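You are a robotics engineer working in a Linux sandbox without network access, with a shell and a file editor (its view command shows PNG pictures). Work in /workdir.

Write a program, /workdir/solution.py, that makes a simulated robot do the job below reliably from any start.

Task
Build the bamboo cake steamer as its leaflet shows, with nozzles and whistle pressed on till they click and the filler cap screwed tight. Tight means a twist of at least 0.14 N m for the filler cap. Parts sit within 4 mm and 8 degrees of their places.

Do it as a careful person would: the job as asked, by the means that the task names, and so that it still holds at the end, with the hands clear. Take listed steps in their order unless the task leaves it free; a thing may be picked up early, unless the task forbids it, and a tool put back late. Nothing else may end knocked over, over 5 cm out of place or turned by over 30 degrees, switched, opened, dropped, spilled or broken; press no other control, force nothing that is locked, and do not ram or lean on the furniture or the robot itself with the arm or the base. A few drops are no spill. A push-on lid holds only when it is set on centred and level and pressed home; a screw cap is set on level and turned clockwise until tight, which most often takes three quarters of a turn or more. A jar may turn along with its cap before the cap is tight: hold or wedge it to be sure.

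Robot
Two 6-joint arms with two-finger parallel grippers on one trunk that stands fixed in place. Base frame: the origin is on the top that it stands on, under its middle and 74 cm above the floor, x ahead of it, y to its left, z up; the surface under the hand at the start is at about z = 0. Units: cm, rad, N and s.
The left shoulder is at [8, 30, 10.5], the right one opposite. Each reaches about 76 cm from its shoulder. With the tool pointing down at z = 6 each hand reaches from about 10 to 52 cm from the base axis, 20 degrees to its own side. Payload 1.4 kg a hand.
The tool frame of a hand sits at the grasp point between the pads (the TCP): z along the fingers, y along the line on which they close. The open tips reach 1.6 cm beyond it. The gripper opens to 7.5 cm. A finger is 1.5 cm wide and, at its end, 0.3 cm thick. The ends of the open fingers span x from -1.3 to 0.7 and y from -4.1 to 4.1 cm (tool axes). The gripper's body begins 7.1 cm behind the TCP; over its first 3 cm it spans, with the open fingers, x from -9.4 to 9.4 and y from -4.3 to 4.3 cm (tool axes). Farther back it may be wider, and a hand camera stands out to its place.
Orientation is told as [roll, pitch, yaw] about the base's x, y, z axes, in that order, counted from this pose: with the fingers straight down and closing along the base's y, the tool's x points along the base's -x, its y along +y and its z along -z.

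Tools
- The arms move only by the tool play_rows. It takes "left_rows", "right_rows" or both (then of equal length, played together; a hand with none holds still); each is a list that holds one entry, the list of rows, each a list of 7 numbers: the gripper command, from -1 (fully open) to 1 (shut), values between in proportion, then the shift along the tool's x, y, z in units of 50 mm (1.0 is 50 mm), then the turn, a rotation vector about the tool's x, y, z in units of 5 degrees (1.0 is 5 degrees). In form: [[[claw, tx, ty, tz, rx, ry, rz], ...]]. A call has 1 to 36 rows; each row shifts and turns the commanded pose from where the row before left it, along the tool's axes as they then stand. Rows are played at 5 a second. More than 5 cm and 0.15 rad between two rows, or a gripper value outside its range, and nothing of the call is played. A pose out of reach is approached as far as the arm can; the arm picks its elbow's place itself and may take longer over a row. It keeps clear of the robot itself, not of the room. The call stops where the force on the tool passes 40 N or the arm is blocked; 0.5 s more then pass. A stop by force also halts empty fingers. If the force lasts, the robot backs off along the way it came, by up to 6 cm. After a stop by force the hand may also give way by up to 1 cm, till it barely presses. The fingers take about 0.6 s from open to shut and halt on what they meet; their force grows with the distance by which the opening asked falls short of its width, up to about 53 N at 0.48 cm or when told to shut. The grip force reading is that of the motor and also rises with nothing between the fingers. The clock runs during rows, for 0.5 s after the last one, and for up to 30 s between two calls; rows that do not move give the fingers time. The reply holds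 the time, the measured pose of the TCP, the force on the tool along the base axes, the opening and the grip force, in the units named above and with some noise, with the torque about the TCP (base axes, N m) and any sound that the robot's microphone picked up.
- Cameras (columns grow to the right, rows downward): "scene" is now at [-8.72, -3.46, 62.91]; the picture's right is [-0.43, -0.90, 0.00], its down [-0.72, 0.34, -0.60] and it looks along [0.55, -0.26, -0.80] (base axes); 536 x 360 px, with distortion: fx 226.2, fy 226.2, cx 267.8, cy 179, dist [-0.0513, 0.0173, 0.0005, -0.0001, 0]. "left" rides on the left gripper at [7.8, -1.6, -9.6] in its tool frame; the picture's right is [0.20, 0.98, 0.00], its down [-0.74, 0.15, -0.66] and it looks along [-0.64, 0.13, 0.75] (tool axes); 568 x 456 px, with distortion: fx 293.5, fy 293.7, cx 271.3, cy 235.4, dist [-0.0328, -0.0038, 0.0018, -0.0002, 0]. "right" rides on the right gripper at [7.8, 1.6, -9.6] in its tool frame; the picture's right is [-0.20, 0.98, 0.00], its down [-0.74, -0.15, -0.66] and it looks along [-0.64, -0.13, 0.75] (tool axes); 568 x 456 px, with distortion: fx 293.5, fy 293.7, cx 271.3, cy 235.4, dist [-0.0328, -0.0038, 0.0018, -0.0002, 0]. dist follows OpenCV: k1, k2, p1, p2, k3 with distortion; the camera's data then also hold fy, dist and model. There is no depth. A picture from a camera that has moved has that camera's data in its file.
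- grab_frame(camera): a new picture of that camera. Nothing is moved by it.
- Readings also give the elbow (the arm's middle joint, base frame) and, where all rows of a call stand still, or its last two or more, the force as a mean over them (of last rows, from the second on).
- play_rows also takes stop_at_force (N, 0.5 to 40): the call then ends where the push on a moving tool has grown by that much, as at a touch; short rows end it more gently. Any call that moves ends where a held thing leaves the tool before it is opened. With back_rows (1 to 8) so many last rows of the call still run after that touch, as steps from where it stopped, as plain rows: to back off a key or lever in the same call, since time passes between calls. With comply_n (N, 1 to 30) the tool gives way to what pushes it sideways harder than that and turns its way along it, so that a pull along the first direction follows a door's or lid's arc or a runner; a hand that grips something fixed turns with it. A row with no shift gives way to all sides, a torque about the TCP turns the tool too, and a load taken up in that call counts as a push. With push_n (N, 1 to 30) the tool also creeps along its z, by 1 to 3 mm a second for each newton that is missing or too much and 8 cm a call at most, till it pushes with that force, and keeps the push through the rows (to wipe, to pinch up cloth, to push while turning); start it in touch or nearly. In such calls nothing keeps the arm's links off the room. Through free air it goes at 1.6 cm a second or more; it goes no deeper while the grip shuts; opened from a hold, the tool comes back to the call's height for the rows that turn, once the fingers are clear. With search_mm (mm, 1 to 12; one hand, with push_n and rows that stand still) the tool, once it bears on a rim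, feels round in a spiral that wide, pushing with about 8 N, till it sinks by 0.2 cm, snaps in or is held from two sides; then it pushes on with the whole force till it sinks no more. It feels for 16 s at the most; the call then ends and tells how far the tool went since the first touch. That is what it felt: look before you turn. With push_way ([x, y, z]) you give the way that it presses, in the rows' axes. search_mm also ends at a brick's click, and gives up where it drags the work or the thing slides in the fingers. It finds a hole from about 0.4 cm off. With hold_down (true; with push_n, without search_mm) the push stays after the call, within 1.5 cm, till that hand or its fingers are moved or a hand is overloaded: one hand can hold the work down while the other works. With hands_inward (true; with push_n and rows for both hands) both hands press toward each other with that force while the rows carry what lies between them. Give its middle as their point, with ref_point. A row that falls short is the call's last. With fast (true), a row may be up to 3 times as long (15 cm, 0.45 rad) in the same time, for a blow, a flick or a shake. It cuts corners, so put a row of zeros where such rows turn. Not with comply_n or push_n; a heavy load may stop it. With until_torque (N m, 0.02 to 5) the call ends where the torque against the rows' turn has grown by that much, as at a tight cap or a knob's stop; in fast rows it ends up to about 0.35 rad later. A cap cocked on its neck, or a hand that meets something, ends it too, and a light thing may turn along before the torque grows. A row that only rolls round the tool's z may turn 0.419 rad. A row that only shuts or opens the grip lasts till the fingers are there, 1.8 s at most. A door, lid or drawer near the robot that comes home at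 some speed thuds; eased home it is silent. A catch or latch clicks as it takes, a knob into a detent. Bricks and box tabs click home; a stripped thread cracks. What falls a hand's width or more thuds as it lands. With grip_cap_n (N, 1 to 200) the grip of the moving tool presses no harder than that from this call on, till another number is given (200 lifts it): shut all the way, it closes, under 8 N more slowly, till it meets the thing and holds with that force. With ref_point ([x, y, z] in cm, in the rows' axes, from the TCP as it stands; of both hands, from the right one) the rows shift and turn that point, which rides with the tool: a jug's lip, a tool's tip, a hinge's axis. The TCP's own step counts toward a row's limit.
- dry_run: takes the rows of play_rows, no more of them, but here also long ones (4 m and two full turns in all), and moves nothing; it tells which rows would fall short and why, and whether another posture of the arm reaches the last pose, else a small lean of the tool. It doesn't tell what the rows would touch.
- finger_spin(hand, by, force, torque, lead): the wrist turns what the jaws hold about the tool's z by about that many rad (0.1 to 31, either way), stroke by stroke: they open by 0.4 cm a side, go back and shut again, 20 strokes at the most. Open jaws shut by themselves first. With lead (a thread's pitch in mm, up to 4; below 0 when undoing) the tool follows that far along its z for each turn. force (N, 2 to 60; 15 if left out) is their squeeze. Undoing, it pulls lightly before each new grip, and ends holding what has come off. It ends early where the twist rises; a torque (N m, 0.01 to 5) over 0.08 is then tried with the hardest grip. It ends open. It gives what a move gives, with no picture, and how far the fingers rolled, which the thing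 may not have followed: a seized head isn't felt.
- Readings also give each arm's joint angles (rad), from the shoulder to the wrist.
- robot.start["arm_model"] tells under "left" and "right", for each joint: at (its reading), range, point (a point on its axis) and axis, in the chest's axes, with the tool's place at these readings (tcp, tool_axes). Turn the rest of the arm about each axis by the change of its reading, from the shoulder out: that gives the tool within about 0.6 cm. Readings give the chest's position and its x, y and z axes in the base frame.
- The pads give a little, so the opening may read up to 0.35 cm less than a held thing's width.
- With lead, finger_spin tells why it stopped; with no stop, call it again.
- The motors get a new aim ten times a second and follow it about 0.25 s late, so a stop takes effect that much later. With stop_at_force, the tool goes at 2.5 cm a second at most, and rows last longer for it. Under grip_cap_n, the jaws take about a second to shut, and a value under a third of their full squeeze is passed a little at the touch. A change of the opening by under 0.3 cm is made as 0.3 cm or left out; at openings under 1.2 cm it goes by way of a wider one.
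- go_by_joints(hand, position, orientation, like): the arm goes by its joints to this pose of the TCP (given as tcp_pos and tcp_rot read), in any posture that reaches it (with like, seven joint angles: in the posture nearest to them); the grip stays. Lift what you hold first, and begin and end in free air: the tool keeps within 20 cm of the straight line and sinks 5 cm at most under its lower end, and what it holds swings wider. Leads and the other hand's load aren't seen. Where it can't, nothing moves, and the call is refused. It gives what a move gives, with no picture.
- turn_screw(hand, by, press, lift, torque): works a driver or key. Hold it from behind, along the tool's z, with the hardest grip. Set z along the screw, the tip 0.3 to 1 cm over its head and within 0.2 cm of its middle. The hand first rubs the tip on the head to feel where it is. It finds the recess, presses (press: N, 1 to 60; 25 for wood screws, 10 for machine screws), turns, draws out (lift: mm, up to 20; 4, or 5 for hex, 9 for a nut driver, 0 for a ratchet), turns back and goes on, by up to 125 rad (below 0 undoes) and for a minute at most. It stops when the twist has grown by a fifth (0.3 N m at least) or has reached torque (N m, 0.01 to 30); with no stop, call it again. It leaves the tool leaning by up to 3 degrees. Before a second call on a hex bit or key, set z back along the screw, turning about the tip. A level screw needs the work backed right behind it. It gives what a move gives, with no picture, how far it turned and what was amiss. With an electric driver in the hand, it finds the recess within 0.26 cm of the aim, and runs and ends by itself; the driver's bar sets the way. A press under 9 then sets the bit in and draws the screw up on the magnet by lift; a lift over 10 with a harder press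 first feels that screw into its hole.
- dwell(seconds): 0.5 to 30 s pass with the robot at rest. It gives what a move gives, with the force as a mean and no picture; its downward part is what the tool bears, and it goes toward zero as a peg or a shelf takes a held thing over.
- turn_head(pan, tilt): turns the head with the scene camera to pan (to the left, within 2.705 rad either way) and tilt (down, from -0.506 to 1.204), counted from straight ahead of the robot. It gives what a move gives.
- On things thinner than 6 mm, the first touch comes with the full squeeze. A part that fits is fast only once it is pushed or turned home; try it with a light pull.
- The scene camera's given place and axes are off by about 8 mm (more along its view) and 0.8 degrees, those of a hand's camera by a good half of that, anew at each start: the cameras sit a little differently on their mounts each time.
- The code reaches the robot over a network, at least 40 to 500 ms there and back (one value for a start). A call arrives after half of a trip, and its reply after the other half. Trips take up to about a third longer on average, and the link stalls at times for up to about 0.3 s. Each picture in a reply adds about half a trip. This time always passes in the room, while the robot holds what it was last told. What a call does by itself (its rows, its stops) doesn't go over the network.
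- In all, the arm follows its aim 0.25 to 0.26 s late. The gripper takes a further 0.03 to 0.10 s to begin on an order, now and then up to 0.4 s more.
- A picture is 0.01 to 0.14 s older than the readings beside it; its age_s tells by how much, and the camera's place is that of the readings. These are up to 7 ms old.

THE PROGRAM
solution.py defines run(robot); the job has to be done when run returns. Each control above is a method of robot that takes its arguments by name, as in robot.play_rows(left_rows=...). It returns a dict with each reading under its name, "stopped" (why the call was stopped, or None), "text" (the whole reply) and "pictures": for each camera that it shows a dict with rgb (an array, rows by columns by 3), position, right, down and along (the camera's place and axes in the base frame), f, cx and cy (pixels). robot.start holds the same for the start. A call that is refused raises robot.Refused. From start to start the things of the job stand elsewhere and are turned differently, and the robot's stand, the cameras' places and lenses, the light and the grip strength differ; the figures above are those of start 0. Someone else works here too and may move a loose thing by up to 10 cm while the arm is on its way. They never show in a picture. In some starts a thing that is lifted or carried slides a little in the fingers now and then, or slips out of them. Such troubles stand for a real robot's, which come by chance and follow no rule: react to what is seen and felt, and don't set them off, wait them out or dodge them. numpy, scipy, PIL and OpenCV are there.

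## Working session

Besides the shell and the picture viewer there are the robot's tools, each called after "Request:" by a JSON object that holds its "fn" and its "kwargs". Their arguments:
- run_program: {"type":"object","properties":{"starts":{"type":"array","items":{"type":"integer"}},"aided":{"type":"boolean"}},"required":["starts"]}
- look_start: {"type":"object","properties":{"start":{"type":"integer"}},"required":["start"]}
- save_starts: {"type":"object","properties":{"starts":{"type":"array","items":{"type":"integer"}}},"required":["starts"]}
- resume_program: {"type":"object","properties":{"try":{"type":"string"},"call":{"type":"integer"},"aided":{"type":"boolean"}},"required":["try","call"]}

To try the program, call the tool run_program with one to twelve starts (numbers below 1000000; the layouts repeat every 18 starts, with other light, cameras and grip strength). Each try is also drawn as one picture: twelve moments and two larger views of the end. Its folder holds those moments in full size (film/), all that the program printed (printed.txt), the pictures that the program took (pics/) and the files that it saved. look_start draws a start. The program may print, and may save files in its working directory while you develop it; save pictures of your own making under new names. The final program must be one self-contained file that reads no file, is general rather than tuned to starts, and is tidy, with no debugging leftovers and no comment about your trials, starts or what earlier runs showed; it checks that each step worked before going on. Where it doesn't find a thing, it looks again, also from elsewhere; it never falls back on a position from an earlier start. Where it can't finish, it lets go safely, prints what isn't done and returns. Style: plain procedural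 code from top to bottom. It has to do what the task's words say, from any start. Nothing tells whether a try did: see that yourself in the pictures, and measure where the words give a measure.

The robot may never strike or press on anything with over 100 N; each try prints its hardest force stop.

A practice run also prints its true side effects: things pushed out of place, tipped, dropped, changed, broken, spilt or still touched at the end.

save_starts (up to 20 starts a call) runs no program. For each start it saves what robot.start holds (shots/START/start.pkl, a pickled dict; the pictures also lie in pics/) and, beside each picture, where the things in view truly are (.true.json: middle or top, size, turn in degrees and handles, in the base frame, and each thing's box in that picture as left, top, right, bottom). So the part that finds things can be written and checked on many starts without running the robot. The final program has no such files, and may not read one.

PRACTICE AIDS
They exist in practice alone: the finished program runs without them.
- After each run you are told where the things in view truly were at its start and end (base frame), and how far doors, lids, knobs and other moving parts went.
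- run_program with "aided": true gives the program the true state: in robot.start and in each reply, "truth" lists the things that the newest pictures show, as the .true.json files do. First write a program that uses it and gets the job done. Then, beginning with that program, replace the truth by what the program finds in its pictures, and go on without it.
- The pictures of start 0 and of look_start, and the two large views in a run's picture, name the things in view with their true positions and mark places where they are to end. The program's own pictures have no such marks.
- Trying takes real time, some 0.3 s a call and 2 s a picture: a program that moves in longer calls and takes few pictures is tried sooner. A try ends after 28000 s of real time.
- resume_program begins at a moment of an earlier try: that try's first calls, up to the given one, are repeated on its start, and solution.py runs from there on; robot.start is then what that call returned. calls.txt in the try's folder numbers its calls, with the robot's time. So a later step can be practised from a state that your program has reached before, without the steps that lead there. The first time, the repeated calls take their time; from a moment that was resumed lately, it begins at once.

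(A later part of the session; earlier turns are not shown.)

```bash
cd /workdir && cat src/f_*.py src/g_*.py
```

```text
# ---------------------------------------------------------------- moving the arms

FULL_OPENING = 7.5
TOO_HARD = 60
ROW_UNITS = np.repeat([5, 5 * DEG], 3)


class Setback(Exception):
    """A step did not work out and has to be tried anew."""


def other_arm(job, arm):
    return job.arms["left" if arm.hand == "right" else "right"]


def note(job, reply):
    for arm in job.arms.values():
        take_reading(job, arm, tool_reading(reply, arm.hand))
        arm.opening = reply[arm.hand + "_opening"]
        arm.force = np.array(reply.get(arm.hand + "_mean force", reply[arm.hand + "_force"]))
    job.clicked |= "snap" in str(reply.get("heard"))
    return reply


def play(job, arm, commands, **options):
    """Takes an arm through commanded poses, one a row, and gives the last reply."""
    rows = []
    for pose in commands:
        step = step_between(np.eye(4), inverse(arm.command) @ pose)
        count = int(max(length(step[:3]) / 4.9, length(step[3:]) / 0.148)) + 1
        rows += [[float(arm.claw), *map(float, step / count / ROW_UNITS)]] * count
        arm.command = pose
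    for first in range(0, len(rows), 36):
        reply = note(job, job.robot.play_rows(**{arm.hand + "_rows": [rows[first:first + 36]]}, **options))
        if cut_short(reply) or "push_n" in options:
            arm.command = arm.reading
            break
    return reply


def cut_short(reply):
    return reply["stopped"] or "out of reach" in reply["text"]


def set_opening(job, arm, opening, **options):
    arm.claw = 1 - 2 * min(opening, FULL_OPENING) / FULL_OPENING
    return play(job, arm, [arm.command] * 3, **options)


def glide(job, arm, poses, **options):
    """Takes the tool through true poses, one a row, allowing for how far it now trails its command."""
    steps = [step_between(arm.reading, reading_for(arm, pose)) for pose in poses]
    return play(job, arm, [nudged(arm.command, step) for step in steps], **options)


def shift(job, arm, goal, pace=1.2, rest=1, **options):
    """Moves the tool straight to a true pose."""
    start = where(arm.tool)
    step = step_between(start, goal)
    count = int(max(length(step[:3]) / pace, length(step[3:]) / 0.08)) + 1
    return glide(job, arm, [nudged(start, step * min(i / count, 1)) for i in range(1, count + rest + 1)], **options)


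def true_joints(arm, poses):
    return arm_joints(inverse(arm.foot.pose) @ poses)


def strain(arm, poses):
    """0 for poses that the arm reaches with ease, over TOO_HARD for those that it does not reach."""
    joints, reach = true_joints(arm, poses)
    joints = joints - arm.wrist.errors[:6]
    room = np.minimum(joints - JOINT_LOW, JOINT_HIGH - joints).min(-1)
    return TOO_HARD * (np.clip((0.15 - room) / 0.12, 0, 9) ** 4 + np.clip((3 - reach) / 2.4, 0, 9) ** 4)


def hand_balls(arm, opening):
    """Balls (x, y, z, radius) that cover the fingers, the gripper and its camera."""
    finger = np.array([(0.2, 0.1, 1.1, 0.45), (-0.6, 0.1, 0.6, 0.45), (0.2, 0.2, -0.6, 0.55), (-2, 0.1, -1, 0.55),
                       (0, 0.7, -2.8, 0.8), (-3.8, 0.2, -3, 0.7), (-0.3, 1.3, -5.2, 1.3), (-5.5, 0.6, -5.5, 1.2)])
    body = [(x, y, -8, 1.8) for x in (-0.3, -4, -7.8) for y in (-3, 0, 3)]
    body += [(-4.4, 0, -12, 4), (-4.4, 0, -16.6, 4.5), (4, arm.mount[1, 3] / 2, -13, 1.5)]
    camera = np.r_[arm.mount[:3, 3] - arm.mount[:3, 2], 2.2]
    return np.vstack([(finger + (0, opening / 2, 0, 0)) * (1, side, 1, 1) for side in (-1, 1)] + [body, camera])


def load_balls(part):
    form = SHAPES[part.kind]
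    if part.kind in LARGE:
        rim = form.edges[::5, :3]
        points, radius = np.vstack([rim, rim * (1, 1, 0), rim[::2] * (0.5, 0.5, 0)]), 0.2
    else:
        points, radius = np.outer(np.linspace(0.6 * form.radius, form.height - 1, 3), UP), form.radius
    return np.c_[apply(part.pose, points), np.full(len(points), radius)]


def gap_to_rod(points, start, end):
    along = np.clip(np.sum((points - start) * (end - start), -1) / np.sum((end - start) ** 2, -1), 0, 1)
    return length(points - start - along[..., None] * (end - start))


def crowding(job, arm, poses, balls, margin, but=(), rods=()):
    """For each tool pose, how much nearer than the margin the arm comes to the things about it."""
    links = apply(arm.foot.pose, arm_chain(true_joints(arm, poses)[0])[1])
    points = np.concatenate([apply(poses, balls[:, :3]), links[..., 2:4, :]], -2)
    radii = np.r_[balls[:, 3], 5, 4.5]
    x, y, z = np.moveaxis(points, -1, 0)
    gaps = [gap_to(form, pose, points) for form, pose in standing_things(job, but)]
    gaps += [z, y - job.floor.right - 1.5, job.floor.back + 0.3 * z - x]
    gaps += [gap_to_rod(points, start, end) - radius for start, end, radius in rods]
    gaps = [np.min(gap - radii, -1) for gap in gaps]
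    own = gap_to_rod(points[..., :-2, :], links[..., 1:2, :], links[..., 2:3, :]) - 5.5
    gaps.append(np.min(own - radii[:-2], -1))
    return np.sum(np.clip(margin - np.array(gaps), 0, None) ** 2, 0)


def ways_up(arm, pose):
    """Joint angles for poses ever higher above this one, drawn in and tilted as far as the reach asks."""
    out = unit((pose[:3, 3] - arm.foot.pose[:3, 3]) * (1, 1, 0))
    ease = np.arange(12.0)
    ways = [true_joints(arm, pose)[0]]
    for height in (3, 6, 10, 14, 19):
        poses = pose_of(pose[:3, 3] + height * UP - np.outer(0.7 * ease, out),
                        turn(np.outer(4 * DEG * ease, np.cross(out, UP))) @ pose[:3, :3])
        ways.append(true_joints(arm, poses[np.argmin(strain(arm, poses) + 0.3 * ease)])[0])
    return ways


def route(job, arm, goal):
    """Joint angles, closely spaced, along a short way to the goal that keeps clear of everything."""
    start = where(arm.tool)
    hand = hand_balls(arm, arm.opening if arm.held else FULL_OPENING)
    balls = np.vstack([hand, load_balls(arm.held)]) if arm.held else hand
    ups, downs = ways_up(arm, start), ways_up(arm, goal)

    def cost(first, last, count):
        joints = np.linspace(first, last, count, axis=-2)
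        poses = arm.foot.pose @ arm_chain(joints)[0]
        steps = np.diff(poses[..., :3, 3], axis=-2)
        way = length(steps).sum(-1) + 6 * length(last - first)
        near = crowding(job, arm, poses, balls, 3, [arm.held], arm_rods(other_arm(job, arm))).mean(-1)
        low = np.sum(np.clip(11 - poses[..., 1:, 2, 3], 0, None) * length(steps[..., :2]), -1)
        return way * (1 + 2 * near) + 0.25 * low

    ups, downs = np.array(ups), np.array(downs)
    costs = cost(ups[0], ups, 7)[:, None] + cost(ups[:, None], downs, 22) + cost(downs, downs[0], 7)
    up, down = np.unravel_index(costs.argmin(), costs.shape)
    corners = [ups[0], ups[up], downs[down], downs[0]]
    return np.vstack([np.linspace(first, last, 60) for first, last in zip(corners, corners[1:])])


def travel(job, arm, goal, opening=FULL_OPENING, pace=3.5):
    """Moves the tool through free air to a true pose."""
    joints = route(job, arm, goal)
    poses = arm.foot.pose @ arm_chain(joints)[0]
    turns = length(turn_vector(poses[1:, :3, :3] @ np.swapaxes(poses[:-1, :3, :3], 1, 2)))
    effort = np.r_[0, np.cumsum(np.maximum(length(np.diff(poses[:, :3, 3], axis=0)), 30 * turns) / pace)]
    count = int(effort[-1]) + 3
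    speeds = np.minimum(np.minimum(np.arange(count) + 1, count - np.arange(count)), 3)
    marks = np.cumsum(speeds) / speeds.sum() * effort[-1]
    joints = np.transpose([np.interp(marks, effort, angles) for angles in joints.T])
    commands = [reading_for(arm, pose) for pose in arm.foot.pose @ arm_chain(joints)[0]]
    if length(arm.force) < 3 and length(step_between(arm.command, arm.reading) * (1, 1, 1, 20, 20, 20)) > 0.5:
        arm.command = arm.reading
    if not arm.held:
        arm.claw = 1 - 2 * opening / FULL_OPENING
    if cut_short(play(job, arm, commands + commands[-1:] * 2)):
        raise Setback("the arm was stopped on its way")
    if length(arm.command[:3, 3] - arm.reading[:3, 3]) > 1.2:
        raise Setback("the arm fell short of its goal")


def rest_pose(arm, swing):
    reach = 42 if swing > 90 * DEG else 34
    return pose_of(arm.foot.pose[:3, 3] + (reach * np.cos(swing), reach * np.sin(swing), 27), tool_axes(swing, 35 * DEG))


def park(job, arm, swing=None):
    """Takes a hand up and away from the work."""
    if swing is None:
        swing = 115 * DEG if arm.hand == "left" else -85 * DEG if job.floor.right < -76 else 0.0
    goal = rest_pose(arm, swing)
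    if length(goal[:3, 3] - where(arm.tool)[:3, 3]) > 5:
        travel(job, arm, goal)


def call_on(job, arm):
    """Gives the bench to one arm."""
    job.busy = arm
    park(job, other_arm(job, arm))


YAWS = np.arange(-180, 180, 10) * DEG


def heading_to(arm, point):
    way = point - arm.foot.pose[:3, 3]
    return np.arctan2(way[..., 1], way[..., 0])


def awkwardness(job, arm, poses, opening, but=(), margin=1.3, aside=0.0):
    """How badly tool poses suit the arm and the things about them; best are those turned by aside from the arm."""
    twist = wrapped(yaw_of(poses) - heading_to(arm, poses[..., :3, 3]) - aside)
    return strain(arm, poses) + twist**2 + 12 * crowding(job, arm, poses, hand_balls(arm, opening), margin, but)


def viewpoint(job, arm, point, aside=0.0):
    """How badly the best view of a point suits an arm, and the tool pose for it."""
    leans, rolls, nods, spans = [grid.ravel() for grid in np.meshgrid(
        np.arange(-5, 46, 10) * DEG, np.arange(-100, 101, 20) * DEG, np.array([15, 27, 40]) * DEG, [22, 27, 34])]
    axes = tool_axes(heading_to(arm, point) + 0 * leans, leans) @ turn(np.outer(-rolls, UP))
    sights = arm.mount[:3, 3] + spans[:, None] * np.c_[-np.sin(nods), 0 * nods, np.cos(nods)]
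    poses = pose_of(point - np.einsum("nij,nj->ni", axes, sights), axes)
    eyes = (poses @ arm.mount)[:, :3, 3]
    hidden = np.any([hidden_by(*thing, eyes, point) for thing in standing_things(job)], 0)
    costs = awkwardness(job, arm, poses, FULL_OPENING, (), 3.5, aside) + 15 * hidden + 0.3 * (spans - 22)
    costs += 3 * abs(nods - 27 * DEG) + 3 * abs(leans - 15 * DEG) + 2 * np.clip(11 - poses[:, 2, 3], 0, None) ** 2
    return costs.min(), poses[costs.argmin()]


def look_at(job, arms, point, aside=0.0):
    """Looks at a point with the hand that gets the best view of it. None if it is beyond all these arms."""
    arm = min(arms, key=lambda arm: viewpoint(job, arm, point, aside)[0] + 3 * (arm is not job.busy))
    cost, pose = viewpoint(job, arm, point, aside)
    if cost > 40:
        return None
    call_on(job, arm)
    travel(job, arm, pose)
    return look(job, arm.hand)


# ---------------------------------------------------------------- handling the parts

PAD = np.array([0.0, 0.0, 0.9])
TILTS = np.arange(10, 41, 5) * DEG


def leaflet_step(base, places, height, width, depth, push=0, yaws=(0.0,)):
    """On which part and where on it a part goes, at which height it is held and how wide it is there,
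    how deep it goes onto or into its seat, and how hard it is pushed."""
    return Record(base=base, poses=[upright(place, yaw) for place in places for yaw in yaws],
                  height=height, width=width, depth=depth, push=push)


STEPS = {
    "deck": leaflet_step("boiler", [UP * DECK_SEAT], 3.1, 2.7, 0.8, yaws=(0.0, np.pi)),
    "whistle": leaflet_step("deck", [WHISTLE_AT], 4.1, 2.06, 0.9, push=28),
    "cap": leaflet_step("deck", [NECK_AT + UP * 0.65], 1.7, 3.84, 0.45, push=6),
    "nozzle": leaflet_step("deck", STUBS_AT, 2.5, 1.58, 1.1, push=28),
    "rod": leaflet_step("deck", [HOLDER_AT], 7.4, 2.66, 2.85),
    "cup": leaflet_step("nozzle", [UP * 1.65], 2.3, 4.7, 1.55),
    "tube": leaflet_step("cup", [UP * 1.9], 4.9, 3.88, 1.2),
    "stopper": leaflet_step("tube", [UP * 5.38], 2.65, 1.48, 0.85),
}
CLICKING = ("whistle", "nozzle")
PROBES = 0.2 * np.array([(0, 0, 0), (-1, 0, 0), (1, 0, 0), (0, 1, 0), (0, -1, 0), (-1.8, 0, 0)])


def open_for(kind):
    return min(STEPS[kind].width + 2.6, FULL_OPENING)


def before(grip):
    """Where the hand stops for a last look on its way to a grip."""
    yaw = yaw_of(grip)
    return pose_of(np.stack([-2 * np.cos(yaw), -2 * np.sin(yaw), 3.8 + 0 * yaw], -1)) @ grip


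def holds(kind, yaws=YAWS, tilts=TILTS):
    """The ways to hold a part, as tool poses in the part's frame, by tilt and yaw."""
    axes = tool_axes(*np.meshgrid(yaws, tilts))
    middle = np.r_[KNOB_AT[:2] if kind == "deck" else (0, 0), STEPS[kind].height]
    return pose_of(middle - axes @ PAD, axes)


def taking_costs(job, arm, part, hold):
    poses = where(part) @ hold
    costs = sum(awkwardness(job, arm, pose, open_for(part.kind), [part]) for pose in (poses, before(poses)))
    tilts = np.arccos(-poses[..., 2, 2])
    return costs / 2 + strain(arm, raised(poses, 3)) + ((tilts - 18 * DEG) / (12 * DEG)) ** 2


def setting_costs(job, arm, kind, poses):
    """How badly these tool poses suit for setting a part down."""
    step = STEPS[kind]
    return awkwardness(job, arm, poses, step.width + 1, [arm.held]) + strain(arm, raised(poses, step.depth + 1.8))


def grips(arm, part):
    return abs(arm.opening - STEPS[part.kind].width + 0.15) < 0.4


def check_hold(arm):
    if not grips(arm, arm.held):
        raise Setback(f"the {arm.held.kind} has slipped out of the fingers")


def close_on(job, arm, part, grip):
    """Brings the open fingers round a part and shuts them."""
    shift(job, arm, grip)
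    if length(where(arm.tool)[:3, 3] - grip[:3, 3]) > 0.15 and length(arm.force) < 6:
        shift(job, arm, grip)
    if length(where(arm.tool)[:3, 3] - grip[:3, 3]) < 0.45:
        set_opening(job, arm, 0)
    if not grips(arm, part):
        set_opening(job, arm, open_for(part.kind))
        shift(job, arm, before(grip))
        add_doubt(job, part, drift(part))
        raise Setback(f"the fingers did not get round the {part.kind}")


def take(job, arm, part, hold):
    """Picks a part up, after a look at it from close by."""
    call_on(job, arm)
    planned, cost = where(part), taking_costs(job, arm, part, hold)
    travel(job, arm, before(planned @ hold), open_for(part.kind))
    look(job, arm.hand, part)
    moved = length(where(part)[:3, 3] - planned[:3, 3])
    if part.lost or moved > 1.5 or taking_costs(job, arm, part, hold) > cost + 15:
        raise Setback(f"things have changed round the {part.kind}")
    if moved > 0.5:
        shift(job, arm, before(where(part) @ hold))
    close_on(job, arm, part, where(part) @ hold)
    part.origin = None if part.parent else Record(base=None, pose=where(part))
    pose = inverse(where(arm.tool)) @ where(part)
    pose[1, 3] -= (pose @ hold)[1, 3]
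    put(job, part, arm.tool, where(arm.tool) @ pose, doubt(0.1, 0.3, 1.5, 1.5))
    arm.held = part
    shift(job, arm, raised(where(arm.tool), 3.4))
    check_hold(arm)


def carrying(part, place, height=0.0):
    """The tool pose with which the held part is this high over a place."""
    return raised(place, height) @ inverse(part.pose)


def place_of(seat):
    return where(seat.base) @ seat.pose


def height_over(part, seat):
    return (where(part) - place_of(seat))[2, 3]


def line_up(job, arm, seat, depth):
    """Brings the held part to just above its seat, by pictures of both. Gives its place, turned to suit the hand."""
    part = arm.held
    if not known(seat.base):
        raise Setback("the steamer is not where it was")
    spins = upright((0, 0, 0), np.zeros(1) if part.kind in LARGE else YAWS)
    spin = spins[setting_costs(job, arm, part.kind, carrying(part, place_of(seat) @ spins)).argmin()]
    travel(job, arm, carrying(part, place_of(seat) @ spin, depth + 1.8), pace=2 if part.kind in LARGE else 3)
    for _ in range(5):
        check_hold(arm)
        add_doubt(job, part, doubt(0.02, 0.2, 0.5, 0.5))
        look(job, arm.hand, job.deck if rides_on(seat.base, job.deck) else None)
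        if not known(seat.base):
            raise Setback("the steamer is not where it was")
        place = upright(place_of(seat)[:3, 3], yaw_of(place_of(seat))) @ spin
        miss = step_between(where(part), raised(place, depth + 0.7))
        if length(miss[:3]) < 0.3 and length(miss[3:]) * SHAPES[part.kind].radius < 0.25:
            return place
        shift(job, arm, carrying(part, place, depth + (0.7 if length(miss[:2]) < 1 else 1.8)))
    raise Setback(f"the {part.kind} could not be lined up")


def lower(job, arm, place, depth):
    """Lowers the held part till it touches."""
    part = arm.held
    for height in (0.55, 0.45, 0.4):
        shift(job, arm, carrying(part, place, depth + height))
        if length((where(part) - place)[:2, 3]) < 0.05:
            break
    shift(job, arm, carrying(part, place, -0.6), pace=0.25, rest=0, stop_at_force=4)
    check_hold(arm)


def downward(arm):
    return [float(value) for value in -where(arm.tool)[2, :3]]


def press(job, arm, force, **options):
    """Presses straight down and eases off again."""
    play(job, arm, [arm.command] * 10, push_n=force, push_way=downward(arm), **options)
    play(job, arm, [arm.command] * 7, push_n=1, push_way=downward(arm))
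    check_hold(arm)


def feel_for_seat(job, arm, seat, place):
    """Lowers the held part at a place, and then a little beside it, till it sinks into its seat."""
    part, step = arm.held, STEPS[arm.held.kind]
    sunk = min(0.68 * step.depth, 0.55)
    for probe in PROBES[:1] if part.kind in CLICKING else PROBES:
        lower(job, arm, pose_of(turn(UP * yaw_of(where(arm.tool))) @ probe) @ place, step.depth)
        if height_over(part, seat) > 0.3 and part.kind not in CLICKING:
            press(job, arm, 3 if part.kind in ("tube", "stopper") else 5)
        if height_over(part, seat) > sunk and part.kind in CLICKING:
            press(job, arm, 10, search_mm=7)
        if height_over(part, seat) < sunk:
            return True
        shift(job, arm, raised(where(arm.tool), 0.7))
    return False


def seat_part(job, arm, seat):
    """Sets the held part on its seat and pushes it home. False if it stays too high or does not click."""
    part, step = arm.held, STEPS[arm.held.kind]
    job.clicked = False
    if not feel_for_seat(job, arm, seat, line_up(job, arm, seat, step.depth)):
        return False
    for force in (step.push, 30) if part.kind in CLICKING else (step.push,):
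        if force and not job.clicked:
            press(job, arm, force)
    return job.clicked or part.kind not in CLICKING


def let_go(job, arm, seat):
    """Opens the fingers a little, draws back and looks at the part that was set down."""
    part = arm.held
    pose = upright(np.r_[(where(part) + place_of(seat))[:2, 3] / 2, place_of(seat)[2, 3]], yaw_of(where(part)))
    put(job, part, seat.base, pose, doubt(0.15, 0.1, 6 / max(SHAPES[part.kind].radius, 3), 1))
    arm.held = None
    set_opening(job, arm, STEPS[part.kind].width + 1)
    shift(job, arm, raised(where(arm.tool), 3))
    look(job, arm.hand)


def sits(part, seat):
    """Whether a part is, by the pictures, on its seat."""
    pose = inverse(place_of(seat)) @ where(part)
    lean = lean_of(pose)
    return length(pose[:2, 3]) < 0.4 and lean < 7 * DEG and pose[2, 3] + 0.6 * lean * SHAPES[part.kind].radius < 0.4


def set_down(job, arm, seat):
    """Sets the held part on a seat, or on the bench for a seat with no base, and lets go of it."""
    part = arm.held
    if seat.base is None:
        lower(job, arm, line_up(job, arm, seat, 0), 0)
        return let_go(job, arm, seat)
    for _ in range(3):
        if seat_part(job, arm, seat):
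            break
        shift(job, arm, raised(where(arm.tool), STEPS[part.kind].depth + 1.8 - height_over(part, seat)))
        add_doubt(job, part, drift(part))
    else:
        raise Setback(f"the {part.kind} does not go home")
    let_go(job, arm, seat)
    if part.kind in CLICKING:
        put(job, part, seat.base, place_of(seat), doubt(0.02, 0.02, 0.3, 0.3))
    elif part.seen is False:
        lose(job, part)
    if part.lost or not sits(part, seat):
        raise Setback(f"the {part.kind} does not sit right")
    part.seat = seat
    if part is job.deck:
        boiler, deck = where(job.boiler), where(part)
        put(job, part, None, upright(np.r_[deck[:2, 3], DECK_SEAT], yaw_of(deck)), doubt(0.3, 0.03, 0.1, 1))
        put(job, job.boiler, part, boiler, doubt(0.1, 0.03, 0.1, 0.5))


def widest_stroke(job, arm, place):
    """The longest clockwise row of tool poses in which the arm can hold a cap at this place."""
    poses = place @ holds("cap", heading_to(arm, place[:3, 3]) - yaw_of(place) - 0.125 * np.arange(-14, 15))
    costs = awkwardness(job, arm, poses, STEPS["cap"].width + 1.4, [job.cap], margin=0.9)
    costs += strain(arm, before(poses)) / 3 + strain(arm, raised(poses, 3)) / 3
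    rows = [poses[tilt, list(run)] for tilt in range(len(TILTS))
            for free, run in itertools.groupby(range(poses.shape[1]), lambda i: costs[tilt, i] < 10) if free]
    return max(rows, key=len, default=[])


def tighten(job):
    """Screws the cap down stroke by stroke, till it holds against a twist well over the one asked for."""
    neck = pose_of(NECK_AT + UP * 0.25)
    arm = max(job.arms.values(), key=lambda arm: len(widest_stroke(job, arm, where(job.deck) @ neck)) + 6 * (arm is job.busy))
    stroke = widest_stroke(job, arm, where(job.deck) @ neck)
    if len(stroke) < 6:
        raise Setback("no arm can turn the cap")
    stroke = inverse(where(job.deck)) @ stroke
    call_on(job, arm)
    travel(job, arm, before(where(job.deck) @ stroke[0]), STEPS["cap"].width + 1.4)
    planned = where(job.cap)
    look(job, arm.hand, job.deck)
    if job.deck.lost or length((where(job.cap) - planned)[:3, 3]) > 1:
        raise Setback("the steamer is not where it was")
    for _ in range(3 + 150 // (len(stroke) - 3)):
        close_on(job, arm, job.cap, where(job.deck) @ stroke[0])
        push = dict(push_n=4, push_way=downward(arm))
        if glide(job, arm, where(job.deck) @ stroke[1:-2], until_torque=0.3, **push)["stopped"]:
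            middle = where(job.deck) @ neck
            onward = middle @ upright((0, 0, 0), -0.07 * np.array([1, 2, 3, 3])) @ inverse(middle) @ where(arm.tool)
            job.tight = glide(job, arm, onward, **push)[arm.hand + "_moment"][2] > 0.32 and grips(arm, job.cap)
        set_opening(job, arm, STEPS["cap"].width + 1.4)
        add_doubt(job, job.cap, doubt(0, 0.2, 0, 0))
        if job.tight:
            job.cap.seat.pose = pose_of(NECK_AT)
            put(job, job.cap, job.deck, place_of(job.cap.seat), doubt(0.05, 0.3, 1, 1))
            break
        reached = np.argmin(abs(wrapped(yaw_of(where(job.deck) @ stroke) - yaw_of(where(arm.tool)))))
        glide(job, arm, raised(where(job.deck) @ stroke[reached::-1], 0.5))
    shift(job, arm, raised(where(arm.tool), 3))
    look(job, arm.hand)
    if not (job.tight and sits(job.cap, job.cap.seat)):
        job.tight, job.cap.seat = False, None
        raise Setback("the cap does not screw down")
```

```bash
cd /workdir && cat src/h_*.py; cat dev/trace.py; cat build.sh dev/pre.sh dev/s.sh dev/why.sh dev/ed.py dev/lib.py
```

```text
# ---------------------------------------------------------------- the job

HANDOVER = 8
MOST_SETBACKS = 25
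MOST_SETBACKS = 5  # DEV

# How far from an arm's foot each kind of part is set on the deck with ease.
EASY_REACH = {"whistle": 48, "cap": 43, "nozzle": 48, "rod": 44, "cup": 48, "tube": 46, "stopper": 42}


def parts_of(job, kind):
    return [part for part in job.parts if part.kind == kind]


def survey(job):
    """Looks at the bench from above, with the arms out of the way."""
    for arm in sorted(job.arms.values(), key=lambda arm: arm is not job.busy):
        park(job, arm)
    return look(job, "scene")


def first_sight(job):
    """Learns the cameras' mounts and colour casts, and the lie of the bench, from the pictures at the start."""
    start = job.robot.start["pictures"]
    pads = np.array(list(itertools.product((-2, -1, 0), (-3.9, 3.9), (-4, -3, -2, -1))), float)
    for hand, arm in job.arms.items():
        view = make_view(job, hand, start[hand])
        measure_fingers(job, view)
        learn_cast(job, view, apply(where(arm.tool), pads), "finger")
    learn_cast(job, make_view(job, "scene", start["scene"]), FLOOR_CELLS[12:40:2, 65:135:2].reshape(-1, 3), "bench")
    job.overviews.append(make_view(job, "scene", start["scene"]))
    map_floor(job)


def get_bearings(job):
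    """Finds the parts from above, then has each hand look at them from several sides to learn its arm's errors."""
    for arm in job.arms.values():
        park(job, arm, arm.joints[0] if arm.hand == "left" else min(arm.joints[0], 0))
    park(job, job.arms["left"])
    for swing in (0.0, 55 * DEG):
        if any(part.lost for part in job.parts):
            park(job, job.arms["right"], swing)
            look(job, "scene")
    for hand, subjects in (("left", ("deck", "boiler")), ("right", ("stopper", "boiler"))):
        arm = job.arms[hand]
        for kind, aside in zip(np.repeat(subjects, 2), (0.0, 0.6, 0.6, -0.6)):
            places = [where(part)[:3, 3] for part in parts_of(job, kind) if not part.lost]
            if not places and kind in job.floor.tray_of:
                places = FLOOR_CELLS[job.floor.tray_of[kind]]
            if len(places):
                look_at(job, [arm], np.mean(places, 0) + UP * SHAPES[kind].height, aside)
        set_opening(job, arm, 2.5)
        measure_fingers(job, look(job, hand))
    map_floor(job)
    job.oriented = True


def hunt(job, part):
    """Looks for a lost part from above, then with the hands: first near where it was and where the head cannot see."""
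    part.hunted = True
    spots = FLOOR_CELLS[::3, ::3][job.floor.bench[::3, ::3]]
    spots = spots[(spots[:, 0] < job.floor.back + 3) & (room_at(job, spots, [part]) > 1.5)] + 2 * UP
    apart = length(spots[:, None] - spots)
    odds = np.where(unhidden(job, survey(job), spots), 1.0, 6.0)
    odds *= np.exp(-(length(spots - where(job.boiler)[:3, 3]) / 35) ** 2)
    if part.pose[:3, 3].any():
        odds *= 1 + 30 * np.exp(-(length((spots - where(part)[:3, 3])[:, :2]) / 11) ** 2)
    for _ in range(16):
        if not part.lost:
            return
        best = np.argmax(odds * (np.exp(-(apart / 7) ** 2) @ odds))
        view = look_at(job, job.arms.values(), spots[best], job.chance.uniform(-0.8, 0.8))
        odds[apart[best] < 5] *= 0.3
        if view:
            odds[unhidden(job, view, spots) & (length(spots - where(view.camera)[:3, 3]) < 35)] *= 0.2


def reach_cost(job, pose):
    """How hard the arms would find it to build on a deck at this pose, handing parts over where they must."""
    total = 0
    for kind, easy in EASY_REACH.items():
        places = {"whistle": [WHISTLE_AT], "cap": [NECK_AT], "rod": [HOLDER_AT]}.get(kind, STUBS_AT)
        for part, place in zip(parts_of(job, kind), apply(pose, places)):
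            spans = np.array([length((place - foot)[:2]) for foot in ARM_FOOT.values()])
            fetch = np.array([length(where(part)[:3, 3] - foot) * (not part.lost) for foot in ARM_FOOT.values()])
            total += np.min(np.clip((fetch - 50) / 4, 0, 2) + ((spans - np.clip(spans, 22, easy)) / 4) ** 2)
    return total


def free_seats(job, kind):
    step = STEPS[kind]
    taken = [part.seat for part in parts_of(job, kind) if part.seat]
    return [Record(base=base, pose=pose, cost=reach_cost(job, where(base) @ pose) if kind == "deck" else 0)
            for base in parts_of(job, step.base) for pose in step.poses
            if not any(seat.base is base and seat.pose is pose for seat in taken)]


def spare_place(job, part, arms):
    """A free, level place within the reach of these arms."""
    radius = SHAPES[part.kind].radius
    level = [cv2.distanceTransform(cells.astype(np.uint8), cv2.DIST_L2, 5) for cells in (job.floor.bare, job.floor.trays)]
    spots = FLOOR_CELLS[np.maximum(*level) > min(radius + 2.5, np.max(level) - 1)]
    spots[:, 2] = TRAY_FLOOR * on_map(job.floor.trays, spots)
    spans = np.array([length(spots - arm.foot.pose[:3, 3]) for arm in arms])
    costs = np.sum((spans - np.clip(spans, 24, 38)) ** 2, 0) / 30 + 9 * (spots[:, 0] < 9)
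    costs += np.clip(radius + 6 - room_at(job, spots, [part]), 0, None) ** 2 + length(spots - where(part)[:3, 3]) / 30
    return Record(base=None, pose=upright(spots[costs.argmin()], yaw_of(where(part))))


def plan(job, parts, seats):
    """Chooses the next part, its seat, the arm and the grip. No seat: the other arm has to take the part over."""
    kind, arms = parts[0].kind, list(job.arms.values())
    taking = np.array([[taking_costs(job, arm, part, holds(kind)) + part.troubles * job.chance.uniform(0, 2, len(YAWS))
                        for part in parts] for arm in arms])
    setting = np.array([[setting_costs(job, arm, kind, place_of(seat) @ holds(kind)) + seat.cost
                         for seat in seats] for arm in arms])
    if kind != "deck":
        setting = setting.min(-1, keepdims=True)
    direct = taking[:, :, None] + setting[:, None]
    relayed = taking[:, :, None] + setting[::-1].min((-1, -2), keepdims=True)[:, None] + HANDOVER
    costs = np.minimum(direct, relayed) + np.reshape([arm is not job.busy for arm in arms], (2, 1, 1, 1, 1))
    table = costs.min((0, 3, 4))
    part, seat = min(zip(*linear_sum_assignment(np.minimum(table, 3 * TOO_HARD))), key=lambda pair: table[pair])
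    if table[part, seat] - seats[seat].cost > 2 * TOO_HARD:
        if parts[part].parent is None:
            lose(job, parts[part])
        raise Setback(f"no arm gets the {kind} to its place")
    arm, tilt, yaw = np.unravel_index(costs[:, part, seat].argmin(), costs[:, part, seat].shape)
    choice = arm, part, seat, tilt, yaw
    job.cost = table[part, seat]  # DEV
    return arms[arm], parts[part], holds(kind)[tilt, yaw], seats[seat] if direct[choice] < relayed[choice] else None


def fit(job, kind):
    """Brings one more part of this kind to its seat, or nearer to it."""
    loose = [part for part in parts_of(job, kind) if part.seat is None and known(part)]
    if not loose:
        raise Setback(f"a {kind} is nowhere to be seen")
    arm, part, hold, seat = plan(job, [part for part in loose if part.parent] or loose, free_seats(job, kind))
    part.troubles += 1
    take(job, arm, part, hold)
    if part is job.deck:
        look(job, "scene")
    set_down(job, arm, seat or spare_place(job, part, job.arms.values()))
    part.troubles -= 1


def free_hands(job):
    """Puts back what a hand still holds after a setback."""
    for arm in job.arms.values():
        if arm.held and grips(arm, arm.held):
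            set_down(job, arm, arm.held.origin or spare_place(job, arm.held, [arm]))
        elif arm.held:
            lose(job, arm.held)
            arm.held.pose[2, 3] = 0
            arm.held = None
            set_opening(job, arm, arm.opening + 1)
            shift(job, arm, raised(where(arm.tool), 3))


def still_to_do(job):
    """What the leaflet still asks for, in its order."""
    tasks = []
    for kind in STEPS:
        tasks += [kind for part in parts_of(job, kind) if part.seat is None]
        tasks += ["tightening"] * (kind == "cap" and not job.tight)
    return tasks


def next_step(job):
    task = still_to_do(job)[0]
    free_hands(job)
    if not job.oriented:
        get_bearings(job)
    for part in job.parts:
        if part.lost and (not part.hunted or part.kind in (task, *LARGE)):
            hunt(job, part)
    if not known(job.boiler):
        raise Setback("the boiler is nowhere to be seen")
    if task == "tightening":
        tighten(job)
    else:
        fit(job, task)


def stand_back(job):
    free_hands(job)
    survey(job)


def works(action, job):
    try:
        action(job)
    except Setback as setback:
        print("Setback:", setback)
        return False
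    return True


def build(job):
    setbacks = 0
    while still_to_do(job) and setbacks < MOST_SETBACKS:
        if not works(next_step, job):
            setbacks += 1
            works(stand_back, job)
    for _ in range(3):
        if works(stand_back, job):
            break


def run(robot):
    job = new_job(robot)
    first_sight(job)
    build(job)
    tasks = still_to_do(job)
    print("Not done: " + ", ".join(tasks) if tasks else "The steamer is built.")


# ================= DEV TRACE (not part of the final program)
import pickle as _pk, time as _tm, traceback as _tb, copy as _cp
np.set_printoptions(precision=2, suppress=True, linewidth=250)
cv2.setNumThreads(1)
_S = Record(n=0, out=None, job=None, truth=None, log=[], depth=0, fits=[], clock=0)
_KIND = {'steamer boiler':'boiler','steam deck':'deck','sieve cup':'cup','bamboo tube':'tube','tube stopper':'stopper','push rod':'rod','steam nozzle':'nozzle','filler cap':'cap','steam whistle':'whistle'}
def say(*a): print(' '*_S.depth + ' '.join(map(str, a)), file=_S.out, flush=True)
def _p(T): return '(%.2f %.2f %.2f y%.0f l%.1f)' % (*T[:3,3], yaw_of(T)/DEG, min(lean_of(T), np.pi-lean_of(T))/DEG if 0 else lean_of(T)/DEG)
class _Robot:
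    def __init__(s, r): s._r = r; s.start = r.start; s.Refused = r.Refused
    def __getattr__(s, name):
        def call(**k):
            _S.n += 1
            try: r = getattr(s._r, name)(**k)
            except Exception as e:
                say('#%d %s REFUSED %s' % (_S.n, name, e)); _S.log.append((name, k, str(e))); raise
            _S.truth = r.get('truth', _S.truth); _S.clock = r.get('clock', _S.clock)
            q = dict(r); q['pictures'] = {c: {a: b for a, b in p.items() if a != 'rgb'} for c, p in (r.get('pictures') or {}).items()}
            _S.log.append((name, k, q))
            if name != 'grab_frame':
                h = k.get('hand') or ('left' if 'left_rows' in k else 'right'); rows = k.get(h+'_rows', [[]])[0]
                extra = {a: b for a, b in r.items() if a not in _S.keys and 'mean force' not in a and 'allow' not in a and a != 'truth' and not a.startswith('stopped')}
                say('#%d t%.0f %s %s n%d %s' % (_S.n, _S.clock, name[:4], h[0], len(rows), {a: b for a, b in k.items() if 'rows' not in a and a != 'push_way'} or ''), r.get(h+'_tcp_pos'),
                    'F', r.get(h+'_force'), 'M', r.get(h+'_moment'), 'o', r.get(h+'_opening'), 'g', r.get(h+'_grip_force'), (r['stopped'] or '').replace('the force on the tool changed by as much as was asked', 'TOUCH').split('; the commanded')[0], extra or '')
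            return r
        return call
def _wrap(name, pre=None, post=None):
    if name not in globals(): return
    f = globals()[name]
    def g(*a, **k):
        if pre: pre(*a, **k)
        _S.depth += bool(pre)
        try: r = f(*a, **k)
        except Setback as e:
            if not hasattr(e, 'told'): e.told = 1; say('SETBACK', e)
            raise
        finally: _S.depth -= bool(pre)
        if post: post(r, *a, **k)
        return r
    globals()[name] = g
def _ck(job):
    r, job.robot = job.robot, None; o, job.overviews = job.overviews, []
    _pk.dump(job, open('ck_%d.pkl' % _S.n, 'wb')); job.robot = r; job.overviews = o
def _id(job, part): return part.kind[:3] + str([p is part for p in job.parts].index(True))
def _looked(view, job, name, *a, **k):
    say('#%d LOOK %s' % (_S.n, name), ' '.join(_S.fits), 'lost:', [_id(job, p) for p in job.parts if p.lost]); _S.fits = []
    pts = [project(view, apply(where(p), facing_edges(view, SHAPES[p.kind], where(p))[:, :3])).astype(np.float16) for p in job.parts if not p.lost and (name == 'scene' or length(where(p)[:3,3]-where(view.camera)[:3,3]) < 40)]
    _pk.dump(pts, open('ov_%03d.pkl' % _S.n, 'wb'))
    if _S.truth:
        out = []
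        for t in _S.truth if isinstance(_S.truth, list) else _S.truth['things']:
            k = _KIND.get(t['name']); c = [p for p in job.parts if p.kind == k and not p.lost]
            if not c: continue
            mid = lambda p: apply(where(p), UP*SHAPES[k].height/2)[0]
            p = min(c, key=lambda p: length(mid(p)-t['centre']))
            if p.parent is not None or k == 'boiler': out.append('%s d%s z%s T%s' % (_id(job, p), mid(p)-t['centre'], t['foot_top_z'], t['tilt']))
        say('   truth', '; '.join(out))
def _played(r, job, arm, *a, **k):
    d = step_between(arm.command, arm.reading)
    say('     trail', d[:3], d[3:]/DEG, 'tool', _p(where(arm.tool)), 'held ' + _p(where(arm.held)) if arm.held else '')
_wrap('new_job', post=lambda r, *a: setattr(_S, 'job', r))
_wrap('measure', post=lambda m, job, view, part, allowed=None, **k: m and allowed is None and (job.oriented or view.name == 'scene') and _S.fits.append('%s:%d/%d' % (_id(job, part), 100*m.score, m.surprise)))
_wrap('search', post=lambda r, job, view, part, *a: _S.fits.append('%s%s:%d' % ('+' if r else '?', _id(job, part), 100*getattr(part, 'score', 0)) + (_p(where(part)) if r else '')))
_wrap('look', post=_looked)
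_wrap('play', post=_played)
_wrap('fit', pre=lambda job, kind, *a: (say('==== FIT', kind, 'call', _S.n, 'cpu %.0f' % _tm.process_time()), _ck(job)))
_wrap('tighten', pre=lambda job: (say('==== TIGHTEN call', _S.n), _ck(job)), post=lambda r, job: say('rel', _p(job.cap.pose)))
_wrap('take', pre=lambda job, arm, part, hold, *a: say('TAKE', arm.hand, _id(job, part), _p(where(part)), 'grip', _p(where(part) @ hold)))
_wrap('plan', post=lambda r, job, *a: say('plan %.1f' % job.cost, r[3] and _p(where(r[3].base) @ r[3].pose)))
_wrap('hunt', pre=lambda job, part: say('HUNT', _id(job, part)))
_wrap('plan_carry', post=lambda r, job, part, place, *a: say('plan', _id(job, part), '%.1f' % r[0], r[1].hand, _p(place)))
_wrap('line_up', pre=lambda *a: say('LINE UP'), post=lambda r, *a: say('place', _p(r)))
_wrap('lower', pre=lambda *a: say('LOWER'), post=lambda r, job, arm, place, *a: (setattr(_S, 'place', place), say('lowered %.2f' % (where(arm.held)-place)[2,3], (where(arm.held)-place)[:2,3])))
_wrap('press', pre=lambda *a, **k: say('PRESS'), post=lambda r, job, arm, f, **k: say('pressed', f, k or '', '%.2f' % (where(arm.held)-_S.place)[2,3], (where(arm.held)-_S.place)[:2,3], 'click' * job.clicked))
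_wrap('let_go', pre=lambda job, arm, *a: (setattr(_S, 'last', arm.held), say('LET GO')), post=lambda r, *a: say('rel', _p(_S.last.pose)))
_run = run
def run(robot):
    _S.out = open('out.txt', 'w'); _S.keys = set(robot.start) | {'stopped', 'text', 'pictures'}
    t = _tm.time()
    try:
        if RESUME:
            job = _S.job = _pk.load(open(RESUME, 'rb')); job.robot = _Robot(robot); _S.n = int(RESUME.split('_')[-1][:-4]); resumed(job)
        else: _run(_Robot(robot))
    except Exception:
        say(_tb.format_exc()); print('CRASH', _tb.format_exc()[-90:])
    _pk.dump(_S.log, open('log.pkl', 'wb')); _ck(_S.job)
    st = dict(robot.start); st['pictures'] = {c: {a: b for a, b in p.items() if a != 'rgb'} for c, p in (st.get('pictures') or {}).items()}; _pk.dump(st, open('start.pkl', 'wb'))
    say('END calls %d clock %.0f real %.0f cpu %.0f' % (_S.n, _S.clock, _tm.time()-t, _tm.process_time()))
RESUME = None
_wrap('recognise', post=lambda r, job, *a: _S.fits.append('rec%s' % job.trials))
_wrap('works', post=lambda r, action, job: r or say('FAILED', action.__name__))
_wrap('next_step'); _wrap('stand_back')
#!/bin/sh
# ./build.sh -> final ; ./build.sh dev [extra.py] -> with trace
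cd /workdir
if [ "$1" = dev ]; then cat src/*.py dev/trace.py $2 > solution.py; else cat src/*.py | grep -v '# DEV' > solution.py; fi
python3 -m py_compile solution.py && rm -rf __pycache__
#!/bin/sh
# preflight of the built solution.py
cd /workdir/dev && BUILT=1 python3 t12.py 8 014_start24 2>&1 | tail -n 4 | cut -c1-250; grep -q "DEV TRACE" ../solution.py && ./fakeall.sh ${1:-2} 2>&1 | tail -n 4 | cut -c1-200
#!/bin/sh
# summary of a run's log
for r in "$@"; do for f in /workdir/runs/$r/out.txt; do echo "######## $f"
grep -E "====|plan |TAKE|lowered|pressed|rel \(|SETBACK|HUNT|END|Error|heard|REFUSED" $f | grep -v "'heard': 'snap'" | sed -E 's/ +/ /g; s/ cpu [0-9]+//; s/plan ([0-9.]+) .*/p\1/; s/TAKE (.)[a-z]+ ([a-z0-9]+) \(([-0-9]+)\.[0-9]+ ([-0-9]+)\..*l([0-9]+)\.[0-9]\)/\1 \2 (\3,\4) t\5/; s/.*(#[0-9]+) .*heard.: /\1 HEARD/' | paste -sd'|' | sed 's/|==== /\n/g; s/FIT //g'; done; done
#!/bin/sh
# why.sh run [k-th setback] [lines before] [after]
f=/workdir/runs/$1/out.txt; n=$(grep -v truth $f | grep -n SETBACK | sed -n "${2:-1}p" | cut -d: -f1)
echo "## $1"; grep -v truth $f | sed -n "$((n-${3:-6})),$((n+${4:-0}))p" | sed -E "s/ +/ /g; s/'stops so far': [0-9]+//" | cut -c1-${W:-230}
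import glob
def sub(name, old, new, count=1):
    p=glob.glob('/workdir/src/%s*'%name)[0] if '/' not in name else name
    s=open(p).read()
    assert old in s, (name, old)
    assert count==0 or s.count(old)==count, (name, old, s.count(old))
    open(p,'w').write(s.replace(old,new))
def redef(name, func, new):
    import re
    p=glob.glob('/workdir/src/%s*'%name)[0]; s=open(p).read()
    a=s.index('def %s('%func); m=re.search(r'\n\n\n|\Z',s[a:]); b=a+m.start()
    open(p,'w').write(s[:a]+new.strip('\n')+s[b:] if new.strip() else s[:a]+s[b+3:])
import glob as _g, pickle, sys, time, json
import os
for _f in ['/workdir/solution.py'] if os.environ.get('BUILT') else sorted(_g.glob('/workdir/src/*.py')): exec(compile(open(_f).read(),_f,'exec'))
if '_S' in globals(): os.chdir('/tmp'); _S.out=open('/tmp/out2.txt','w')
np.set_printoptions(precision=2, suppress=True, linewidth=200)
KIND={'steamer boiler':'boiler','steam deck':'deck','sieve cup':'cup','bamboo tube':'tube','tube stopper':'stopper','push rod':'rod','steam nozzle':'nozzle','filler cap':'cap','steam whistle':'whistle'}
def old_shots(run):
    L=pickle.load(open(f'/workdir/runs/{run}/log.pkl','rb')); out=[]
    for r in L:
        if r['tag']!='shot': last=r
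        else:
            for h,p in r['pictures'].items(): out.append((h,p,last,r.get('truth')))
    return L[0],out
def overlay(job,view,sc=1.5,extra=()):
    im=cv2.resize(np.clip(view.image[...,::-1],0,255).astype(np.uint8),None,fx=sc,fy=sc,interpolation=cv2.INTER_CUBIC)
    pts=list(extra)
    for p in job.parts:
        if not p.lost:
            e,_=visible_edges(job,view,p,where(p)); pts.append((project(view,apply(where(p),e[:,:3])),(0,255,255)))
    for u,col in pts:
        for x in u: cv2.circle(im,tuple(np.round(((x+.5)*sc-.5)*8).astype(int).tolist()),5,col,-1,cv2.LINE_AA,3)
    return im[::-1,::-1].copy() if view.name in HANDS else im
def sheet(ims,cols,out='/workdir/v/a.png'):
    H=max(i.shape[0] for i in ims);W=max(i.shape[1] for i in ims)
    ims=[np.pad(i,((0,H-i.shape[0]),(0,W-i.shape[1]),(0,0))) for i in ims]
    while len(ims)%cols: ims.append(np.zeros_like(ims[0]))
    cv2.imwrite(out,np.vstack([np.hstack(ims[i:i+cols]) for i in range(0,len(ims),cols)]))
def true_parts(job,T,spread):
    T=[t for t in T if t['name'] in KIND and KIND[t['name']] not in('cap','whistle')]
    L=[(KIND[t['name']],upright([*t['centre'][:2],t['foot_top_z'][0]],t['yaw']*DEG)) for t in T]
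    for k,p in list(L):
        if k=='rod': L+=[('cap',pose_of((0,18,0))@p),('whistle',pose_of((0,10,0))@p)]
    job.parts=[]
    for k,p in L: job.parts.append(add_body(job,k,None,p,spread)); job.parts[-1].lost=False
_C={}
def run_dir(run): return _g.glob('/workdir/runs/'+run)[0]
def log_of(run):
    if run not in _C:
        d=run_dir(run); L=pickle.load(open(d+'/log.pkl','rb'))
        looks=sorted(int(f.split('_')[-1][:-4]) for f in _g.glob(d+'/ov_*.pkl'))
        files=sorted((f for f in _g.glob(d+'/pics/*.png') if '/000_' not in f),key=lambda f:int(f.split('/')[-1].split('_')[0]))
        off=looks[0]-1-[e[0] for e in L].index('grab_frame')
        _C[run]=({i+1+off:e for i,e in enumerate(L)},dict(zip(looks[::-1],files[::-1])))
    return _C[run]
def load_job(run,n):
    cks=sorted(int(f.split('_')[-1][:-4]) for f in _g.glob(run_dir(run)+'/ck_*.pkl'))
    job=pickle.load(open(run_dir(run)+'/ck_%d.pkl'%max([c for c in cks if c<=n] or cks[:1]),'rb')); return job
def load_picture(job,run,n):
    L,F=log_of(run); (name,p),=L[n][2]['pictures'].items(); p=dict(p,rgb=cv2.imread(F[n])[...,::-1])
    m=n
    while L[m][0]=='grab_frame': m-=1
    note(job,L[m][2]); return name,p
def load_view(job,run,n): return make_view(job,*load_picture(job,run,n))
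def truth_of(run,n):
    T=log_of(run)[0][n][2].get('truth') or []; return T if isinstance(T,list) else T['things']
```

```bash
cd /workdir && ls runs/020_start41 | grep -v -E '^(ov_|ck_)' | head -20; ls runs/020_start41/film; ls runs/020_start41/pics | head -5; cat dev/fake.py; cat dev/t8.py; cat dev/t12.py; cat dev/ov.py; du -sh runs; df -h /workdir | tail -1
```

```text
calls.txt
film
film.png
log.pkl
out.txt
pics
printed.txt
solution.py
start.pkl
00_0s.png
01_41s.png
02_81s.png
03_116s.png
04_168s.png
05_240s.png
06_389s.png
07_545s.png
08_656s.png
09_722s.png
10_804s.png
11_811s.png
000_left.json
000_left.png
000_right.json
000_right.png
000_scene.json
# kinematic stand-in to shake out coding errors: no pictures, truth-initialised
import sys,pickle,json,os,time
os.chdir('/tmp'); exec(compile(open('/workdir/solution.py').read(),'/workdir/solution.py','exec'))
i=int(sys.argv[1]); st=pickle.load(open(f'/workdir/shots/{i}/start.pkl','rb'))
class Fake:
    start=st
    class Refused(Exception): pass
    P={h:tool_reading(st,h) for h in HANDS}; O={h:7.5 for h in HANDS}
    def play_rows(s,**k):
        for h in HANDS:
            for r in k.get(h+'_rows',[[]])[0]:
                r=np.array(r); assert length(r[1:4])<=1 and length(r[4:])*5*DEG<=.15,r
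                s.P[h]=s.P[h]@pose_of(r[1:4]*5,turn(r[4:]*5*DEG)); s.O[h]=3.75*(1-r[0]) or s.w
        d=dict(stopped=None,text='')
        for h in HANDS: d.update({h+'_tcp_pos':s.P[h][:3,3].round(2).tolist(),h+'_tcp_rot':Rotation.from_matrix(s.P[h][:3,:3]@FINGERS_DOWN).as_euler('xyz'),h+'_opening':s.O[h],h+'_force':[0,0,0],h+'_moment':[0,0,0]})
        return d
rb=Fake()
def look(job,name,*a,**k):
    if job.boiler.lost:
        T=json.load(open(f'/workdir/shots/{i}/pics/000_scene.true.json'))['things']
        L=[(_KIND[t['name']],upright([*t['centre'][:2],t['foot_top_z'][0]],t['yaw']*DEG)) for t in T if t['name'] in _KIND]
        r=[p for k,p in L if k=='rod'][0]; L+=[('cap',pose_of((0,18,0))@r),('whistle',pose_of((0,10,0))@r)]
        j=new_job(Record(start=st)); _S.job=job; v=make_view(j,'scene',st['pictures']['scene']); j.overviews.append(v); map_floor(j)
        N=[where(p) for p in parts_of(j,'nozzle') if search(j,v,p)]
        t=[p for k,p in L if k=='nozzle'][0]; N=[p for p in N if length((p-t)[:3,3])>3]
        for x,y in itertools.product((-42,-33,-26),(20,14,8,2,-4)):
            q=pose_of((x,y,0))@r
            if len(N)<3 and min(length((q-p)[:2,3]) for p in N+[p for k,p in L])>5.5 and gap_to(*ROBOT_FEET[2],q[:3,3])>6: N.append(q)
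        L+=[('nozzle',p) for p in N]
        for k,p in L: put(job,[q for q in job.parts if q.kind==k and q.lost][0],None,p,doubt(.1,.1,1,1))
    for p in job.parts: p.seen=True
    return True
def seat_part(job,arm,seat):
    place=line_up(job,arm,seat,STEPS[arm.held.kind].depth); shift(job,arm,carrying(arm.held,place)); return True
_g=glide
def glide(job,arm,poses,**k):
    r=_g(job,arm,poses,**k)
    if 'push_n' in k: r['stopped']='x'; r[arm.hand+'_moment']=[0,0,1]; k.get('until_torque') and say('plan %d stroke'%len(poses))
    return r
def measure_fingers(*a): pass
_t=take
def take(job,arm,part,*a): rb.w=STEPS[part.kind].width; return _t(job,arm,part,*a)
run(rb)
from lib import *
ims=[]
for i in map(int,sys.argv[1:]):
    st=pickle.load(open(f'../shots/{i}/start.pkl','rb')); job=new_job(Record(start=st))
    ref=new_job(Record(start=st)); ref.parts=[]; true_parts(ref,json.load(open(f'../shots/{i}/pics/000_scene.true.json'))['things'],np.zeros(6))
    t=time.process_time(); v=make_view(job,'scene',st['pictures']['scene']); job.overviews.append(v); map_floor(job); search_all(job,v)
    out={}
    for p in job.parts:
        d=min([length(q.pose[:2,3]-p.pose[:2,3])+5*abs(q.pose[2,3]-p.pose[2,3]) for q in ref.parts if q.kind==p.kind]+[99])
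        if hasattr(p,'score'): out.setdefault(p.kind[:3],[]).append(('(%d)' if p.lost else '%d' if d<3 or p.kind=='nozzle' else '%d!')%(100*p.score))
    print(i,'%.1fs'%(time.process_time()-t),job.floor.right,job.floor.back,' '.join(k+' '+','.join(x) for k,x in out.items()))
    e=lambda m:project(v,FLOOR_CELLS[m&~(cv2.erode(m.astype(np.uint8),np.ones((3,3)))>0)])
    ims.append(overlay(job,v,1.3,[(e(job.floor.bench),(0,0,255)),(e(job.floor.trays),(255,0,255))]))
sheet(ims[:6],2)
# replays the first looks of runs with the present code
from lib import *
for run in sys.argv[2:]:
    L,F=log_of(run); d=run_dir(run); st=pickle.load(open(d+'/start.pkl','rb'))
    for c,p in st['pictures'].items(): p['rgb']=cv2.imread(d+'/pics/000_%s.png'%c)[...,::-1]
    job=new_job(Record(start=st)); first_sight(job); out=[]
    for n in sorted(F)[:int(sys.argv[1])]:
        name,p=load_picture(job,run,n); job.robot.grab_frame=lambda camera:{'pictures':{name:p}}; job.trials=''
        t=time.process_time(); look(job,name)
        out.append('%d%s %s +%d-%d L%d'%(n,name[0],max(job.trials,default=''),sum(p.seen is True for p in job.parts),sum(p.seen is False and not p.lost for p in job.parts),sum(p.lost for p in job.parts)))
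    print(run,' | '.join(out),[step_between(a.reading,where(a.tool))[:3].round(1) for a in job.arms.values()])
import sys,cv2,numpy as np,glob,pickle,os
# usage: ov.py run cols scale n1 n2 ... (n or n:crop) -> v/a.png ; env RAW=1 no overlay, CROP=x0,y0,x1,y1 (upright picture)
run,cols,sc=glob.glob('/workdir/runs/'+sys.argv[1])[0],int(sys.argv[2]),float(sys.argv[3]); ims=[]
ns=[]
looks=sorted(int(f.split('_')[-1][:-4]) for f in glob.glob(run+'/ov_*.pkl'))
files=sorted((f for f in glob.glob(run+'/pics/*.png') if '/000_' not in f),key=lambda f:int(f.split('/')[-1].split('_')[0]))
if len(files)!=len(looks): print('counts',len(files),len(looks))
F=dict(zip(looks[::-1],files[::-1]))
for a in sys.argv[4:]:
    lo,hi=(a.split('-')*2)[:2]; ns+=[n for n in range(int(lo),int(hi)+1) if n in F]
for n in ns:
    f=F[n]; im=cv2.resize(cv2.imread(f),None,fx=sc,fy=sc,interpolation=cv2.INTER_AREA if sc<1 else cv2.INTER_CUBIC)
    if os.path.exists(run+'/ov_%03d.pkl'%n) and not os.environ.get('RAW'):
        for u in pickle.load(open(run+'/ov_%03d.pkl'%n,'rb')):
            for x in u.astype(float)[::1 if sc>1.2 else 2]: cv2.circle(im,tuple(np.round(((x+.5)*sc-.5)*8).astype(int).tolist()),3,(0,255,255),-1,cv2.LINE_AA,3)
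    if 'scene' not in f: im=im[::-1,::-1].copy()
    if os.environ.get('CROP'): x0,y0,x1,y1=[int(sc*int(a)) for a in os.environ['CROP'].split(',')]; im=im[y0:y1,x0:x1].copy()
    cv2.putText(im,str(n),(4,14),0,0.5,(0,255,255),1); ims.append(im)
H=max(i.shape[0] for i in ims);W=max(i.shape[1] for i in ims)
ims=[np.pad(i,((0,H-i.shape[0]),(0,W-i.shape[1]),(0,0))) for i in ims]
while len(ims)%cols: ims.append(np.zeros_like(ims[0]))
cv2.imwrite(os.environ.get('OUT','/workdir/v/a.png'),np.vstack([np.hstack(ims[i:i+cols]) for i in range(0,len(ims),cols)]))
1.5G	runs
/dev/vda        252G  3.5G   78G   5% /
```

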